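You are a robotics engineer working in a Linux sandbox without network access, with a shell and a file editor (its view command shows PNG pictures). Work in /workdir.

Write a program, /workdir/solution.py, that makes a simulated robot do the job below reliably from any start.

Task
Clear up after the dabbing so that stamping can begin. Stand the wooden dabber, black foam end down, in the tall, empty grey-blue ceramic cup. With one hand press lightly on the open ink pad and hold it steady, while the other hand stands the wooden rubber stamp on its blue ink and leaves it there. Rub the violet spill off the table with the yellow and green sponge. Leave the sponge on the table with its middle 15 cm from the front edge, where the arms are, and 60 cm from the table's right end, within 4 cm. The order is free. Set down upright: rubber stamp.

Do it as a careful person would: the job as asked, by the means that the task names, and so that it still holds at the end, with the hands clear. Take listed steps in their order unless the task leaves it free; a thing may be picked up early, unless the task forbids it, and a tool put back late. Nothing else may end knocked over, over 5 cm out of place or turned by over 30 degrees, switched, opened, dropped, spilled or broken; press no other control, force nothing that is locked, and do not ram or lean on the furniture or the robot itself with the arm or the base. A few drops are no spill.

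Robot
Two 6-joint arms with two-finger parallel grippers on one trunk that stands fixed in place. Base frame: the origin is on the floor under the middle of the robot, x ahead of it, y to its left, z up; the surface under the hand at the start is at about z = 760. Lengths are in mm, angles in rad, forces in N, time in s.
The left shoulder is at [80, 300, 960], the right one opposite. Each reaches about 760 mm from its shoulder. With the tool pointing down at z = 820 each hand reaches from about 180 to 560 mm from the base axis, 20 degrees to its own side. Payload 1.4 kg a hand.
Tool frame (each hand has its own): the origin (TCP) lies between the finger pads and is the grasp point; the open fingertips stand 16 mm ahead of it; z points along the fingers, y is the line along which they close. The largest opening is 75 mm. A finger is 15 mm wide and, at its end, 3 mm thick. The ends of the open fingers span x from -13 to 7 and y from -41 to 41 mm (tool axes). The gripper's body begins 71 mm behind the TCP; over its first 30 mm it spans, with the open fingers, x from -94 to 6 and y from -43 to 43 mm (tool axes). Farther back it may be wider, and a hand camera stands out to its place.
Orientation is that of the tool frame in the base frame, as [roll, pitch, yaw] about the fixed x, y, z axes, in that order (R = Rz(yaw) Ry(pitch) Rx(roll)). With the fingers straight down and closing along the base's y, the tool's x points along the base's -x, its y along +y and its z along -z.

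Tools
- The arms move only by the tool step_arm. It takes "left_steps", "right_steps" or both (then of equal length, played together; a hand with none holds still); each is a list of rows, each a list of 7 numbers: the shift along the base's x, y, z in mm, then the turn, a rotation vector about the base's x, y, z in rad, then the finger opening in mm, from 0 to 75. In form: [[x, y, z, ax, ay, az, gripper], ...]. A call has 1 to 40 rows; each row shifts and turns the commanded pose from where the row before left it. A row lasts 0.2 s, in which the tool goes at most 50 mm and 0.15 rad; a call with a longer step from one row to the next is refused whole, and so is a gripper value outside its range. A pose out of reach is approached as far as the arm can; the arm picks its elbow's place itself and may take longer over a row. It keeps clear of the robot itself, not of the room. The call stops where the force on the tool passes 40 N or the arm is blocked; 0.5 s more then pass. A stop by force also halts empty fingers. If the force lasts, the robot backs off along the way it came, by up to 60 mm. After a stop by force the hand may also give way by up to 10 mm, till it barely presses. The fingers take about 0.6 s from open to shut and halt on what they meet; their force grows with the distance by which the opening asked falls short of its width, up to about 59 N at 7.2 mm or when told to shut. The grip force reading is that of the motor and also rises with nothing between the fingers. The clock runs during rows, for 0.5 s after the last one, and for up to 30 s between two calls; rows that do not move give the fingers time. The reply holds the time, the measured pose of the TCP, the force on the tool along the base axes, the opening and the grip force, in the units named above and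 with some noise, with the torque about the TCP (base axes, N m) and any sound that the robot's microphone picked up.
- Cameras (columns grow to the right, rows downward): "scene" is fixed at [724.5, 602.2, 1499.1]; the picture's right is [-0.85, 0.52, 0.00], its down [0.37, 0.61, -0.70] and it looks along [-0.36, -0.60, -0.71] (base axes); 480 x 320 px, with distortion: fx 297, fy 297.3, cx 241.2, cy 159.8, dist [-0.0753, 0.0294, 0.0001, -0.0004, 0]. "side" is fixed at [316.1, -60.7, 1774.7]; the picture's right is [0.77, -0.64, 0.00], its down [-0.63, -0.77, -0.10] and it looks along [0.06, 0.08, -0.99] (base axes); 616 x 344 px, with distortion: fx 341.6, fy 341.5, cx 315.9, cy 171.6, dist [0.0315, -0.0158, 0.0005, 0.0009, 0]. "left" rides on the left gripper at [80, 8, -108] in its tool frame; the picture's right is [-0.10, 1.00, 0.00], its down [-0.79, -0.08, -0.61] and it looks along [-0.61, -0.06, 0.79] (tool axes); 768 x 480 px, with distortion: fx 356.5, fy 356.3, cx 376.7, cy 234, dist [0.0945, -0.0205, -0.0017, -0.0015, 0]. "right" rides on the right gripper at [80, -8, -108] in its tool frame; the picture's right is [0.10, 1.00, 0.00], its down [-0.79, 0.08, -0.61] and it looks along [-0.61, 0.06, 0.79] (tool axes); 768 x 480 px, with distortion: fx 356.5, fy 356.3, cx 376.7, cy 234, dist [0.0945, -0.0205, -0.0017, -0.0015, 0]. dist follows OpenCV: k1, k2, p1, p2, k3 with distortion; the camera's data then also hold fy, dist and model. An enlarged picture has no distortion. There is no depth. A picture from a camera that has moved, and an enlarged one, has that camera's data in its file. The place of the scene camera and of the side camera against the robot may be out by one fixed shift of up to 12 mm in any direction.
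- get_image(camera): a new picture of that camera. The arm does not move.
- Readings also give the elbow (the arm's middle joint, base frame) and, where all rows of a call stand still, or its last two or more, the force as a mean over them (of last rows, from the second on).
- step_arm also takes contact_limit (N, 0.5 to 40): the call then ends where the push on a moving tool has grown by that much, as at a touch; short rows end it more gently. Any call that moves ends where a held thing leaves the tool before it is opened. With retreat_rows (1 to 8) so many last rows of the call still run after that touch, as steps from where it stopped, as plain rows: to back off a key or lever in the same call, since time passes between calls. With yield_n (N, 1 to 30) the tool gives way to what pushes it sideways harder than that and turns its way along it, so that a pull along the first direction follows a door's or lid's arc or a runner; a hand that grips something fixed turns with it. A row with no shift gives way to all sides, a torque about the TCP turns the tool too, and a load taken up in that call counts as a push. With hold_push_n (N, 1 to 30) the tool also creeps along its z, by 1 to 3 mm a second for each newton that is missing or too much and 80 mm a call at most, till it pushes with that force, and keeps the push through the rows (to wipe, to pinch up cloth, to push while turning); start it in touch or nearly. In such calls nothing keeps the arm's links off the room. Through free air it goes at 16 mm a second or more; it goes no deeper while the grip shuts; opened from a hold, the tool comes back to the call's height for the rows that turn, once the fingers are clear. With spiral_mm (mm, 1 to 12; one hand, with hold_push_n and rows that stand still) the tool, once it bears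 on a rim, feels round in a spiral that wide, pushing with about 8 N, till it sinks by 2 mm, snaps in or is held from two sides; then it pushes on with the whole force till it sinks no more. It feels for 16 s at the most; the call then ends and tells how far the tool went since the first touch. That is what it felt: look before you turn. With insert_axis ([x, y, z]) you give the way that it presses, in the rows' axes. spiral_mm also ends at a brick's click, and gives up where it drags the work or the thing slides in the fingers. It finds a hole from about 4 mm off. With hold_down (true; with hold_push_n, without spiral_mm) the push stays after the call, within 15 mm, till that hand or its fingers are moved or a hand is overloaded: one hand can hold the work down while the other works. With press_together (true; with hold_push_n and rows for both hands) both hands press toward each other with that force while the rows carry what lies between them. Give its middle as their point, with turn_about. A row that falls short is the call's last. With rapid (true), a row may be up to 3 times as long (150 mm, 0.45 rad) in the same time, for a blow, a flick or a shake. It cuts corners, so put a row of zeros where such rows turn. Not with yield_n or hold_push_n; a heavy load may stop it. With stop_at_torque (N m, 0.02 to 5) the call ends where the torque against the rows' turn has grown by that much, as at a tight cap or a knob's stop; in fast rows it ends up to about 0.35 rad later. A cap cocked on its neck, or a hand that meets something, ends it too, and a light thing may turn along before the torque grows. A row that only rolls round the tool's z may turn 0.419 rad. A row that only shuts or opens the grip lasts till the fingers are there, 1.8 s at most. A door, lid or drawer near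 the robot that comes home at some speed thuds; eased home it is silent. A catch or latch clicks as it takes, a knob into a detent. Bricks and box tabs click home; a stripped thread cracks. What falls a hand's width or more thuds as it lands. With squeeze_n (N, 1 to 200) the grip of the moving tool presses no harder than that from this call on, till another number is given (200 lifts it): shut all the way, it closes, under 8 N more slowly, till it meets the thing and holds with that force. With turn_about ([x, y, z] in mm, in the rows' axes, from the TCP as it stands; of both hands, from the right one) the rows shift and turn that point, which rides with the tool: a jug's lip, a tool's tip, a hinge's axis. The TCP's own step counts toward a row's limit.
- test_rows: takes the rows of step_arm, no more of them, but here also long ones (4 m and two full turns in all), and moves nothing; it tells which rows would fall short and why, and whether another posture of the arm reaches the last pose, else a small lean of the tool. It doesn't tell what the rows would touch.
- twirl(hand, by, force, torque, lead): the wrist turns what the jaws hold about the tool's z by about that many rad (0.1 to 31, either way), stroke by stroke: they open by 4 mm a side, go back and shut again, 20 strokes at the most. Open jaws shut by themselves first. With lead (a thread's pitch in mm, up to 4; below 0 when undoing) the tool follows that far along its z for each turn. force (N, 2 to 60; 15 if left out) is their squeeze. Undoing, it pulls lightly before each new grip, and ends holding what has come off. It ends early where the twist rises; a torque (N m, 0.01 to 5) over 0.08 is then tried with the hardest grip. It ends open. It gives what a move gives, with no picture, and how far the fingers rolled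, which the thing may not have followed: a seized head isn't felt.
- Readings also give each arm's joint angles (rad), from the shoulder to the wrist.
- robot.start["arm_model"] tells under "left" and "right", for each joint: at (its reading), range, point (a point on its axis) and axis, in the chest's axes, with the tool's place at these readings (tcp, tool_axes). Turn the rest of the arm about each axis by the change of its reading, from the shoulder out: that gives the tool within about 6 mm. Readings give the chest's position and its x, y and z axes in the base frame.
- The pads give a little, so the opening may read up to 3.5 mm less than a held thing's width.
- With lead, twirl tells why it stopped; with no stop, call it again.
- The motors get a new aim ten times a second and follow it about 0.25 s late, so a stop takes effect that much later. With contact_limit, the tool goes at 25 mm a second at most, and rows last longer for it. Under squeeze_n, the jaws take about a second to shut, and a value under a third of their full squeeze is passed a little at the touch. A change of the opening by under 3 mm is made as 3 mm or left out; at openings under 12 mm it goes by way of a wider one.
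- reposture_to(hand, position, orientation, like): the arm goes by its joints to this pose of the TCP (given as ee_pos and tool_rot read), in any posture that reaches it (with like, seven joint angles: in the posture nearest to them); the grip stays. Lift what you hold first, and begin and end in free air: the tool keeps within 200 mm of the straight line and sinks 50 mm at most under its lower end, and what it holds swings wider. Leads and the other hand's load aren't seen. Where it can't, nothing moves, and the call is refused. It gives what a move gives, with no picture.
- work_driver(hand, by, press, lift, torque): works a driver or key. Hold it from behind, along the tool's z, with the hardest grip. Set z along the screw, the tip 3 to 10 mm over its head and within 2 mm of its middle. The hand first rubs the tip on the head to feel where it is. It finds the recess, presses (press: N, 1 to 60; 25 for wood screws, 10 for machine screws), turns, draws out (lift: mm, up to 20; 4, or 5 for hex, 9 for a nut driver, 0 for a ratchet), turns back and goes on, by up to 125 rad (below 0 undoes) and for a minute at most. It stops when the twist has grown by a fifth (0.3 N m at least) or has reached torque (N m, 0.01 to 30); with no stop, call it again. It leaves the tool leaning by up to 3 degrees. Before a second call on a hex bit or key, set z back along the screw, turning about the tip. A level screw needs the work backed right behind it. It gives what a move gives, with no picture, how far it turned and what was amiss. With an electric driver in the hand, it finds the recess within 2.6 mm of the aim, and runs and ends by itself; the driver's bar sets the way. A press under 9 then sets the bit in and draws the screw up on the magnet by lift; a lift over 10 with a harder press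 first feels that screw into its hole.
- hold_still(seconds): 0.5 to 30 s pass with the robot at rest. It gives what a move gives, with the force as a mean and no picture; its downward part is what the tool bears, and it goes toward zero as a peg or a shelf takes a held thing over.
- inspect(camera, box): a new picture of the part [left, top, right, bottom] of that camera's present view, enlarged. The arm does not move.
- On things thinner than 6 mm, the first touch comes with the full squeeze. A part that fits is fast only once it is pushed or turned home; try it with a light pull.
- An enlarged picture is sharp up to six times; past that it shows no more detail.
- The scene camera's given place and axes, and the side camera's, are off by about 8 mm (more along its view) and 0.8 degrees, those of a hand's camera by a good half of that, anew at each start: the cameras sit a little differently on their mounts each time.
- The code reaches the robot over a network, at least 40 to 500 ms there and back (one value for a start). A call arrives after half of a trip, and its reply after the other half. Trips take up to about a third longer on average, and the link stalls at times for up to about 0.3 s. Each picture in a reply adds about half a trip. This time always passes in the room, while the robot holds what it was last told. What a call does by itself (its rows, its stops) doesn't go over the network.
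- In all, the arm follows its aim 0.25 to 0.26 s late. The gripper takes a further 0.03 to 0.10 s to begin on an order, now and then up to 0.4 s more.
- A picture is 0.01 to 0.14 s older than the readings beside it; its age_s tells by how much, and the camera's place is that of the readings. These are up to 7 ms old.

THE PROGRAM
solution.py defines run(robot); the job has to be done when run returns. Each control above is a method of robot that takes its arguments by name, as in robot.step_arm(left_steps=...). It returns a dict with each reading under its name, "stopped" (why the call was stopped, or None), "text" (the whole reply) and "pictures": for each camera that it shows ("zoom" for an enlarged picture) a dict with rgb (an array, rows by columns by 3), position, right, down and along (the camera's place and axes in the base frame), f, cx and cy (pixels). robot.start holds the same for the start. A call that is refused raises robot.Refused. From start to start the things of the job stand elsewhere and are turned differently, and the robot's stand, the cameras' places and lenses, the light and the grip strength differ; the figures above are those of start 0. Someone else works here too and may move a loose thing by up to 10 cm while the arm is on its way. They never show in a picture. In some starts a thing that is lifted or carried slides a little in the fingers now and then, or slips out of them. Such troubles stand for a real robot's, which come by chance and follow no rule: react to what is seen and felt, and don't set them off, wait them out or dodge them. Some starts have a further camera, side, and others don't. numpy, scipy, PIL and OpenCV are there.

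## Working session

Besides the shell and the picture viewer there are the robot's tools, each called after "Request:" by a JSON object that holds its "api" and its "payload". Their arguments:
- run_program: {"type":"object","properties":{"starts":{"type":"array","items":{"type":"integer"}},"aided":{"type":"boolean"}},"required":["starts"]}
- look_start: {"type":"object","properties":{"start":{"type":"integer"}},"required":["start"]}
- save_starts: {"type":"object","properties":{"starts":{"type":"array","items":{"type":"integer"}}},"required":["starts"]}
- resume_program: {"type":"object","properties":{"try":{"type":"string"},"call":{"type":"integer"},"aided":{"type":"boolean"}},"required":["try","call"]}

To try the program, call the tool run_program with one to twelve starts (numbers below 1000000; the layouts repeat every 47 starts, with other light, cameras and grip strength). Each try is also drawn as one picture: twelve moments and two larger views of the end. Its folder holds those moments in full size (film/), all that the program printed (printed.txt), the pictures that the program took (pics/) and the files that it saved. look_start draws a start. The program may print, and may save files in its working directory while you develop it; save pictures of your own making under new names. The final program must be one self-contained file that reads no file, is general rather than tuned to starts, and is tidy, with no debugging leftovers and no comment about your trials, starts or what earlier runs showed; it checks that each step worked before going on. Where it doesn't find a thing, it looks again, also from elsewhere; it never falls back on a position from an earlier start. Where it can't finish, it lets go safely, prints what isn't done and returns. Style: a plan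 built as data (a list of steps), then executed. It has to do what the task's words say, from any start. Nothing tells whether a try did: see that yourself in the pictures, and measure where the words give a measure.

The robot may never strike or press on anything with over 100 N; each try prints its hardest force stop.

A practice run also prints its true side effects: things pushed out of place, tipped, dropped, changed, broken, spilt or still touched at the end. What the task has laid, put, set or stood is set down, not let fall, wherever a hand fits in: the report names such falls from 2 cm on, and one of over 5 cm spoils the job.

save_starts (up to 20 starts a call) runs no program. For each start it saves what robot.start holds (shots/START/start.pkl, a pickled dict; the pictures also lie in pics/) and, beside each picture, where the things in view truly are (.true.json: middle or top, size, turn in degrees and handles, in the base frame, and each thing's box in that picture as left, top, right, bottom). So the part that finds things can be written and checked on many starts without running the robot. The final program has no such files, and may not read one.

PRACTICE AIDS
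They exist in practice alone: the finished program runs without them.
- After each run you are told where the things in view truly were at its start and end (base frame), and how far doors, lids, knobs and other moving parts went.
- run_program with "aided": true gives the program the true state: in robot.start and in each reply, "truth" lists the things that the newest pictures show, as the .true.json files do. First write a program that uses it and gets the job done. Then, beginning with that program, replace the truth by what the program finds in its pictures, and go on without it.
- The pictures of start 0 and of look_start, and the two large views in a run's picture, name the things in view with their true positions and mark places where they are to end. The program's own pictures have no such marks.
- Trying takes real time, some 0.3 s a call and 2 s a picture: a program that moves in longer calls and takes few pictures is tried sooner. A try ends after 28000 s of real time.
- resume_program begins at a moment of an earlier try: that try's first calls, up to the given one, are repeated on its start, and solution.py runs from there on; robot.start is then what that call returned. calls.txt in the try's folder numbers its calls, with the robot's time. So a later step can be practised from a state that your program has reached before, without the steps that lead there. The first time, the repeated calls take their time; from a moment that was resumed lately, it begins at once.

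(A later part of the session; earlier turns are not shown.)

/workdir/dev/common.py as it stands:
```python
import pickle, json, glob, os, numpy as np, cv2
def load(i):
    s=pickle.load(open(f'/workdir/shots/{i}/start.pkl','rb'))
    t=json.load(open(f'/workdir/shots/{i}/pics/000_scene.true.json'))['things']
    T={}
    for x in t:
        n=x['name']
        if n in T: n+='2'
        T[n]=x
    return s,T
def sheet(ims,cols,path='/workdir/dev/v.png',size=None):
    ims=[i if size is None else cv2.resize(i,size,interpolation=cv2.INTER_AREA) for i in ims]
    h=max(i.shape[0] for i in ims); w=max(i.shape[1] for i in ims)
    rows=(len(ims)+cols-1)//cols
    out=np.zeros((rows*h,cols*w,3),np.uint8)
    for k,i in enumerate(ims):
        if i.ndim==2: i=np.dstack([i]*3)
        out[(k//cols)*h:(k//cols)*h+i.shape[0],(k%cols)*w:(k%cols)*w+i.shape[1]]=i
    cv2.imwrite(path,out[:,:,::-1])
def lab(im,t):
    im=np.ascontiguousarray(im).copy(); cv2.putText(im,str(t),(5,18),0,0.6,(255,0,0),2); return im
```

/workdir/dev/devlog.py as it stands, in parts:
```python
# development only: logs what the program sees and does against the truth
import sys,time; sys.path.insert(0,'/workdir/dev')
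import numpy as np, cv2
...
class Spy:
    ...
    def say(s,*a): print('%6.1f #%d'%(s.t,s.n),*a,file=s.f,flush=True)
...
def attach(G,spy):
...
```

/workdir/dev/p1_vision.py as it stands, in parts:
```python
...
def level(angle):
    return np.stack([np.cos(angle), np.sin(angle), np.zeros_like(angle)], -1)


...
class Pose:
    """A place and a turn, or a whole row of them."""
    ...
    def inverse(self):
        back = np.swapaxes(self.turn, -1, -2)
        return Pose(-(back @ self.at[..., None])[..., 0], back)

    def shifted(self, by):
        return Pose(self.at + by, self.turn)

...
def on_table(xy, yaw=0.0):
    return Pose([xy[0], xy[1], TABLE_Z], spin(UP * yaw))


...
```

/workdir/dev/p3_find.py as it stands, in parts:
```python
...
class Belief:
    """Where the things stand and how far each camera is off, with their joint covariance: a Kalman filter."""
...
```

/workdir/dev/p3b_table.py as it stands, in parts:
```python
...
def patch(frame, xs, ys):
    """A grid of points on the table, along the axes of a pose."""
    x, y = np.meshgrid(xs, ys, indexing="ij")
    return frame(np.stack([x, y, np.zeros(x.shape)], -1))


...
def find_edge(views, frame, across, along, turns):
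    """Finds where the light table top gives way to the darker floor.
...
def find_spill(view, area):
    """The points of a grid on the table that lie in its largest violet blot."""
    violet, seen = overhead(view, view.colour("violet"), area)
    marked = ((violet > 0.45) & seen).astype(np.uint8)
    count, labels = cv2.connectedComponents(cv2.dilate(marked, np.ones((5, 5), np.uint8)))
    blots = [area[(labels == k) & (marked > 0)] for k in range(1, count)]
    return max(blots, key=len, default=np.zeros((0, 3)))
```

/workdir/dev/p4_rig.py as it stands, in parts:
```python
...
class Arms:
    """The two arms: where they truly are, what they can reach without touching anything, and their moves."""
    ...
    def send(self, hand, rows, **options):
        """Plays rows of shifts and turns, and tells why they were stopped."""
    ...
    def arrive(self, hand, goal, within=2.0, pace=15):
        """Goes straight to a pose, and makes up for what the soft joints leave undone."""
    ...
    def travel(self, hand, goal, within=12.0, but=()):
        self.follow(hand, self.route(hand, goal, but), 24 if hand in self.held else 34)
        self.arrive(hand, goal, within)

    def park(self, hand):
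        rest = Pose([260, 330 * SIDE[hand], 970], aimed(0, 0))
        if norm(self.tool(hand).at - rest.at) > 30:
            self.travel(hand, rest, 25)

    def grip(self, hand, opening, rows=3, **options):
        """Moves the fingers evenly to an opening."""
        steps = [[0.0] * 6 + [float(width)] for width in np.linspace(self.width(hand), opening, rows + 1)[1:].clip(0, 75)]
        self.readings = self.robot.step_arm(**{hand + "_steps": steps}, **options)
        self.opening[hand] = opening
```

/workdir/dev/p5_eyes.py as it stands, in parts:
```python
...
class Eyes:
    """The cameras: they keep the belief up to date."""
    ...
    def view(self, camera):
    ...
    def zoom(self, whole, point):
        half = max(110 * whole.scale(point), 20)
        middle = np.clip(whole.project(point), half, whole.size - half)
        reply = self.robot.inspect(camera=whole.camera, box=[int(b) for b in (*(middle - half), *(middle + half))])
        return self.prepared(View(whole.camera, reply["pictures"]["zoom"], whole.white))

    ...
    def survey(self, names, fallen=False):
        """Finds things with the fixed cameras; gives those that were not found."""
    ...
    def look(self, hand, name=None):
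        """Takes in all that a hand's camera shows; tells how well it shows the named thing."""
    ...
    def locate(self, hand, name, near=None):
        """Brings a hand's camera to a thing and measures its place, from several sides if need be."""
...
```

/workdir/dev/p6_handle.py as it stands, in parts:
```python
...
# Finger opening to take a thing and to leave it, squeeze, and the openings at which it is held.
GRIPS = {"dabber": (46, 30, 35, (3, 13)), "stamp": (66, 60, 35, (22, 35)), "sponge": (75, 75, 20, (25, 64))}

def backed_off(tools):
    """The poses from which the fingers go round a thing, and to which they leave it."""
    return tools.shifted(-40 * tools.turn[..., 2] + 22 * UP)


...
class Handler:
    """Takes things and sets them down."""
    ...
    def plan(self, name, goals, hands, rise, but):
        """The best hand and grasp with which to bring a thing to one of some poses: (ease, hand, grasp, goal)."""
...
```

```bash
cd /workdir/dev; sed -i 's/"sponge": (75, 75, 20, (25, 64))/"sponge": (75, 75, 8, (25, 64))/' p6_handle.py; cat > /workdir/solution.py <<'EOF'
import sys; sys.path.insert(0,'/workdir/dev')
from p6_handle import *
import devlog
def run(robot):
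    robot=devlog.Spy(robot,globals()); devlog.attach(globals(),robot); say=robot.say
    B=Belief(); arms=Arms(robot,B); eyes=Eyes(robot,B,arms); H=Handler(B,arms,eyes)
    for h in SIDE: arms.arrive(h,arms.tool(h).shifted(70*UP),25,30); arms.park(h)
    say('missing',eyes.survey(list(SHAPES)))
    W={c:eyes.view(c) for c in eyes.fixed}
    L,E=find_edge(list(W.values()),on_table([400,0]),np.arange(-300,200,5.),np.arange(-600,600,12.),rad(np.arange(-60,61,1.)))
    sp=find_spill(W['side'],patch(E,np.arange(0,330,3.),np.arange(-450,450,3.))); c=sp.mean(0); say('spill',c,np.ptp(sp,axis=0))
    k=[0]
    def snap(t):
        im=eyes.zoom(W['scene'],c).rgb.copy(); k[0]+=1; cv2.putText(im,'%s t=%d'%(t,robot.t),(5,25),0,.9,(255,0,0),2); cv2.imwrite('spill%02d.png'%k[0],im[:,:,::-1])
    snap('start')
    for _ in range(4): arms.readings=robot.hold_still(seconds=30)
    snap('waited')
    hand='right'
    e,hand,g,goal=H.plan('sponge',Pose.row([B.things['sponge']]),[hand],40,[]); say('plan',e,hand,g.turn[:,2]*100)
    eyes.locate(hand,'sponge',B.things['sponge']*g)
    arms.travel(hand, backed_off(B.things['sponge']*g), 3.0); eyes.look(hand,'sponge')
    arms.arrive(hand, B.things['sponge']*g, 2.0, 10); snap('around')
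    for w in(56,50,45): arms.grip(hand,w,3); snap('grip%d'%w)
    T=arms.tool(hand); arms.held[hand]='sponge',T.inverse()*B.things['sponge']
    arms.arrive(hand,T.shifted(40*UP),12,10); snap('lifted'); eyes.look(hand)
    tool=on_table(c,B.things['sponge'].yaw)*arms.held[hand][1].inverse()
    d=level(E.yaw+np.pi/2)
    arms.travel(hand,tool.shifted(35*UP-75*d),4); snap('above')
    arms.arrive(hand,tool.shifted(2*UP-75*d),2,8); snap('down')
    for push in (3,3,3,3):
        try: arms.send(hand,[[0]*6]*4+[[*(15*d),0,0,0]]*10,hold_push_n=push,insert_axis=[0,0,-1])
        except robot.Refused as e:
            say('refused',e); arms.send(hand,[[0]*6]*4+[[*(15*d),0,0,0]]*10,hold_push_n=push)
        say(arms.readings['text']); snap('wipe%d'%push); d=-d
    eyes.look(hand)
    arms.arrive(hand,arms.tool(hand).shifted(80*UP),12,10); snap('up'); eyes.look(hand)
EOF
```

```text
(no output)
```

Request:
{"api": "run_program", "payload": {"starts": [3], "aided": true}}

```text
start 3: the program crashed; ended at 178 s after 56 calls; force stops 0; side effects: sponge is still touched; picture: runs/009_start3/film.png
truly, at the start (base frame, mm): varnish dabber middle [424.0, 88.0, 810.0], turned -129.0 degrees; brush pot middle [658.0, -114.0, 807.0], turned -88.0 degrees; rubber stamp middle [494.0, 189.0, 799.0], turned 84.0 degrees; ink pad middle [652.0, 199.0, 768.0], turned -83.0 degrees; ink pad top [616.0, 195.0, 774.0], turned -83.0 degrees; sponge middle [439.0, -337.0, 776.0]; craft table top [788.0, -100.0, 760.0], turned -90.0 degrees; yellow wide brush middle [760.0, 359.0, 765.0], turned 3.0 degrees; old silver disc middle [740.0, 480.0, 761.0], turned -78.0 degrees; paint palette middle [794.0, -297.0, 765.0], turned -89.0 degrees; turntable plate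 middle [800.0, 230.0, 801.0], turned to -0.0 degrees (shut 0.0, open 360.0); paint rag middle [737.0, -516.0, 761.0], its own corners [[656.0, -449.0, 761.0], [675.0, -596.0, 763.0], [817.0, -581.0, 767.0], [804.0, -436.0, 762.0]], 100% lying open; painting turntable middle [800.0, 230.0, 776.0], turned -90.0 degrees
truly, at the end (base frame, mm): varnish dabber middle [424.0, 88.0, 810.0], turned -129.0 degrees; brush pot middle [658.0, -114.0, 807.0], turned -88.0 degrees; rubber stamp middle [494.0, 189.0, 799.0], turned 84.0 degrees; ink pad middle [652.0, 199.0, 768.0], turned -83.0 degrees; ink pad top [616.0, 195.0, 774.0], turned -83.0 degrees; sponge middle [502.0, 3.0, 806.0]; craft table top [788.0, -100.0, 760.0], turned -90.0 degrees; brown flat brush bristles middle [845.0, -68.0, 766.0], turned to 0.2 degrees (shut 0.0, open 65.0); half-painted disc middle [846.0, -119.0, 761.0], turned 12.0 degrees; turntable plate middle [800.0, 230.0, 801.0], turned to -0.0 degrees (shut 0.0, open 360.0); painting turntable middle [800.0, 230.0, 776.0], turned -90.0 degrees; bouquet disc middle [890.0, 35.0, 761.0], turned -90.0 degrees; brown flat brush middle [890.0, -142.0, 765.0], turned 121.0 degrees; paint palette middle [794.0, -297.0, 765.0], turned -89.0 degrees; yellow wide brush middle [760.0, 359.0, 765.0], turned 3.0 degrees
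truly, parts that move: turntable plate turns from 0 (shut) to 360 (open) degrees: -0 at the start, -0 to -0 on the way, -0 at the end; brown flat brush bristles turns from 0 (shut) to 65 (open) degrees: 0.2 at the start, 0.2 to 0.2 on the way, 0.2 at the end
Traceback (most recent call last):
  File "solution.py", line 36, in run
    arms.arrive(hand,arms.tool(hand).shifted(80*UP),12,10); snap('up'); eyes.look(hand)
    ~~~~~~~~~~~^^^^^^^^^^^^^^^^^^^^^^^^^^^^^^^^^^^^^^^^^^^
  File "/workdir/dev/p4_rig.py", line 112, in arrive
    raise Setback(f"the {hand} hand does not get to its place")
p4_rig.Setback: the right hand does not get to its place
```

```bash
cd /workdir; R=$(ls -d runs/* | tail -1); grep -v sight $R/log.txt | cut -c1-260 | tail -n +5; cd dev; python3 - <<EOF
from common import *
sheet([cv2.imread(f)[:,:,::-1] for f in sorted(glob.glob('/workdir/$R/spill*.png'))],5,size=(300,300))
EOF
```

```text
   6.3 #11 missing []
   6.3 #13 spill [495.2 -86.9 760. ] [72. 93.  0.]
  41.8 #15   l 1 [0 0 0] -> [262.  331.5 975.8] F [1.9 0.9 0.2] w 75.0 0.2 {'seconds': 30}  
  41.8 #15   r 1 [0 0 0] -> [ 261.6 -332.9  977.2] F [1.4 0.9 0.1] w 75.0 0.1 {'seconds': 30}  
  72.4 #16   l 1 [0 0 0] -> [261.8 331.5 975.7] F [1.1 0.6 0.3] w 75.0 0.1 {'seconds': 30}  
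  72.4 #16   r 1 [0 0 0] -> [ 261.3 -333.   977.1] F [ 0.6 -0.3  0.1] w 75.0 0.1 {'seconds': 30}  
 103.1 #17   l 1 [0 0 0] -> [261.8 331.4 975.7] F [ 1.2 -0.9  0.1] w 75.0 0.1 {'seconds': 30}  
 103.1 #17   r 1 [0 0 0] -> [ 261.2 -333.   977. ] F [ 0.   0.1 -0.6] w 75.0 0.0 {'seconds': 30}  
 133.8 #18   l 1 [0 0 0] -> [261.8 331.4 975.8] F [ 0.  -0.9 -0.4] w 75.0 0.1 {'seconds': 30}  
 133.8 #18   r 1 [0 0 0] -> [ 261.2 -333.   977.1] F [ 0.8 -0.9 -0.8] w 75.0 0.0 {'seconds': 30}  
 133.8 #19 plan 0.998420379619116 right [ 17.4   0.  -98.5]
 136.9 #20   r 7 [ 162.4   11.3 -103.8] -> [ 419.1 -321.9  875.8] F [-5.   0.1 -0.3] w 75.0 0.1   
 136.9 #21 look 1 right sponge 0.78 cam [-0.8  1.8 -2.3] [ 4.9  0.9 -1.3] 
 138.6 #22   r 2 [ 15.8 -19.7 -29.6] -> [ 434.6 -337.3  845.5] F [-5.   0.6 -0.1] w 75.0 0.0   
 139.5 #23   r 1 [ 0.3 -4.3  0.7] -> [ 436.1 -341.2  846.2] F [-2.9  0.3  0.3] w 75.0 0.1   
 139.5 #24 look 2 right sponge 1.00 cam [-0.4  3.  -1.8] [ 4.7  1.  -1.5] 
 141.9 #25   r 7 [  3.    1.1 -61.9] -> [ 444.2 -340.7  788. ] F [0.6 0.1 1.8] w 75.0 0.0   
 142.8 #26   r 1 [-5.1  0.6 -3.7] -> [ 439.8 -340.   783.9] F [0.6 0.2 1.8] w 75.0 0.0   
 145.1 #28   r 3 [0. 0. 0.] -> [ 438.8 -339.6  783.3] F [ 0.5 -0.1  1.5] w 54.9 5.1  stopped in row 3 (right hand): the held thing left the tool; the commanded pose is now the measured one 
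 146.7 #30   r 3 [0. 0. 0.] -> [ 438.9 -339.2  783.6] F [0.6 0.8 1. ] w 51.1 6.2   
 148.5 #32   r 3 [0. 0. 0.] -> [ 439.  -339.3  783.7] F [0.  0.9 1.4] w 45.3 7.6   
 150.5 #34   r 5 [ 0.  0. 40.] -> [ 435.3 -339.   815.9] F [ 1.9  0.  -4.5] w 45.3 6.9   
 150.5 #36 look 3 right None 0.00 cam [-0.4  2.7 -1.6] [ 4.6  1.  -1.5] load 0.69 at [ 2.   0.5 26. ] axis [-15.4   1.3 -98.8] err [ 1.   2.8 -1.7]
 155.1 #37   r 15 [ 59.2 172.4   6.7] -> [ 496.7 -168.9  832.9] F [-7.  -3.4  0. ] w 45.3 6.3   
 156.1 #38   r 1 [ -2.2   2.3 -10.3] -> [ 496.3 -167.2  822.5] F [ 0.5  0.4 -0.2] w 45.3 6.7   
 158.1 #40   r 5 [ -1.8   0.6 -32.9] -> [ 496.9 -165.1  793.9] F [-0.9 -1.   1.1] w 45.3 6.5   
 159.0 #41   r 1 [-2.4 -1.5 -4.3] -> [ 495.2 -165.9  788.1] F [-0.6  1.4  1.9] w 45.3 6.5   
 162.8 #43   r 14 [  0. 150.   0.] -> [501.9 -27.4 784.8] F [-1.7 -3.8  4.9] w 45.3 7.3 {'hold_push_n': 3, 'insert_axis': [0, 0, -1]}  
 162.8 #43 time: 162.8
left_ee_pos: [261.7, 331.4, 975.8]
left_tool_rot: [3.138, 0.007, -3.142]
left_ft_force: [-1.3, -0.2, 0.2]
left_ft_torque: [0.04, -0.01, 0.03]
left_grip_width: 75.0
left_grip_force: 0.1
left_joint angles: [-0.126, -0.099, 0.0, 1.934, 1.299, 1.574, -0.124]
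left_elbow: [53.8, 298.9, 1222.9]
right_ee_pos: [501.9, -27.4, 784.8]
right_tool_rot: [-3.053, 0.115, -2.395]
right_ft_force: [-1.7, -3.8, 4.9]
right_ft_torque: [0.08, -0.07, 0.07]
right_grip_width: 45.3
right_grip_force: 7.3
right_joint angles: [0.588, 1.412, 0.0, 0.293, 1.307, 1.641, -0.159]
right_elbow: [293.2, -143.9, 1001.9]
right joints allow a turn about the tool's z of: [2.269, -1.92]
chest position: [-0.1, -0.1, 960.2]
chest axes: [[1.0, 0.0, 0.0001], [0.0, 1.0, 0.0], [-0.0001, 0.0, 1.0]]
 166.0 #45   r 14 [  -0. -150.    0.] -> [510.8 -58.1 792.6] F [-7.6 -4.5  1.2] w 45.3 7.2 {'hold_push_n': 3, 'insert_axis': [0, 0, -1]} stopped in row 12 (right hand): the held thing left the tool; the commanded pose is now the measured one 
 166.0 #45 time: 166.0
left_ee_pos: [261.8, 331.3, 975.8]
left_tool_rot: [3.138, 0.007, -3.142]
left_ft_force: [0.7, 0.0, 0.3]
left_ft_torque: [0.01, -0.03, 0.02]
left_grip_width: 75.0
left_grip_force: 0.0
left_joint angles: [-0.126, -0.099, 0.0, 1.934, 1.299, 1.574, -0.124]
left_elbow: [53.8, 298.9, 1222.9]
right_ee_pos: [510.8, -58.1, 792.6]
right_tool_rot: [-3.131, 0.277, -2.368]
right_ft_force: [-7.6, -4.5, 1.2]
right_ft_torque: [0.07, -0.04, 0.0]
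right_grip_width: 45.3
right_grip_force: 7.2
right_joint angles: [0.494, 1.016, 0.0, 1.049, 0.808, 1.506, -0.269]
right_elbow: [274.8, -184.1, 1099.0]
right joints allow a turn about the tool's z of: [2.269, -1.745]
chest position: [0.0, -0.2, 960.2]
chest axes: [[1.0, -0.0002, 0.0], [0.0002, 1.0, 0.0], [0.0, 0.0, 1.0]]
stopped in row 12 (right hand): the held thing left the tool; the commanded pose is now the measured one
 169.0 #47   r 14 [  0. 150.   0.] -> [514.1  10.6 784.2] F [-3.3 -4.9  4.6] w 45.3 7.3 {'hold_push_n': 3, 'insert_axis': [0, 0, -1]}  
 169.0 #47 time: 169.0
left_ee_pos: [261.7, 331.4, 975.8]
left_tool_rot: [3.138, 0.007, -3.142]
left_ft_force: [1.7, -0.2, 0.3]
left_ft_torque: [0.02, 0.02, 0.04]
left_grip_width: 75.0
left_grip_force: 0.0
left_joint angles: [-0.126, -0.099, 0.0, 1.934, 1.299, 1.573, -0.124]
left_elbow: [53.8, 298.9, 1222.9]
right_ee_pos: [514.1, 10.6, 784.2]
right_tool_rot: [-3.091, 0.251, -2.37]
right_ft_force: [-3.3, -4.9, 4.6]
right_ft_torque: [0.04, -0.09, 0.02]
right_grip_width: 45.3
right_grip_force: 7.3
right_joint angles: [0.614, 1.396, 0.0, 0.33, 1.161, 1.581, -0.152]
right_elbow: [288.9, -138.2, 1005.9]
right hand out of reach, approached as far as the arm can: row 10 (row 10: the arm can't take that pose from this posture; short by 6.0 mm and 0.0 rad)
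right joints allow a turn about the tool's z of: [0.0, -1.92]
chest position: [-0.1, -0.1, 960.2]
chest axes: [[1.0, 0.0, 0.0001], [0.0, 1.0, 0.0], [-0.0001, 0.0, 1.0]]
 171.0 #49   r 14 [  -0. -150.    0.] -> [514.4  10.9 784.1] F [ 0.6 -2.8  4.4] w 45.3 7.6 {'hold_push_n': 3, 'insert_axis': [0, 0, -1]}  
 171.0 #49 time: 171.0
left_ee_pos: [261.7, 331.4, 975.8]
left_tool_rot: [3.138, 0.007, -3.142]
left_ft_force: [-0.6, -0.1, 0.2]
left_ft_torque: [-0.01, 0.04, -0.02]
left_grip_width: 75.0
left_grip_force: 0.0
left_joint angles: [-0.126, -0.099, 0.0, 1.934, 1.299, 1.573, -0.124]
left_elbow: [53.8, 298.9, 1222.9]
right_ee_pos: [514.4, 10.9, 784.1]
right_tool_rot: [-3.091, 0.253, -2.37]
right_ft_force: [0.6, -2.8, 4.4]
right_ft_torque: [0.02, -0.01, 0.05]
right_grip_width: 45.3
right_grip_force: 7.6
right_joint angles: [0.616, 1.403, 0.0, 0.316, 1.166, 1.581, -0.152]
right_elbow: [288.9, -138.1, 1004.0]
right hand out of reach, approached as far as the arm can: row 5 (row 5: the arm can't take that pose from this posture; short by 14.0 mm and 0.0 rad)
right joints allow a turn about the tool's z of: [2.269, -1.92]
chest position: [-0.1, -0.1, 960.2]
chest axes: [[1.0, 0.0, 0.0001], [0.0, 1.0, 0.0], [-0.0001, 0.0, 1.0]]
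 171.0 #51 look 4 right None 0.00 cam [-0.2  1.3 -0.8] [ 4.2  0.9 -1.3] load 0.75 at [ 2.9  0.7 19. ] axis [-21.5   2.6 -97.6] err [-0.5 16.   4.2]
 173.2 #52   r 9 [ 0.  0. 80.] -> [511.4  10.8 787.3] F [ 0.9 -1.   0.3] w 45.3 7.2   
 174.3 #53   r 8 [ 3.   0.1 76.8] -> [504.6  10.7 789.7] F [ 1.7 -0.1 -1.8] w 45.3 7.5   
 175.4 #54   r 8 [ 9.8  0.2 74.4] -> [501.7  12.  801.8] F [ 0.3  0.5 -2.1] w 45.3 6.7   
 176.5 #55   r 7 [12.7 -1.1 62.3] -> [500.5  12.  807.8] F [ 1.   0.2 -3.4] w 45.3 6.9   
 177.6 #56   r 6 [13.9 -1.1 56.3] -> [502.7  12.6 819.5] F [ 0.6 -0.2 -1.9] w 45.3 6.8   
```

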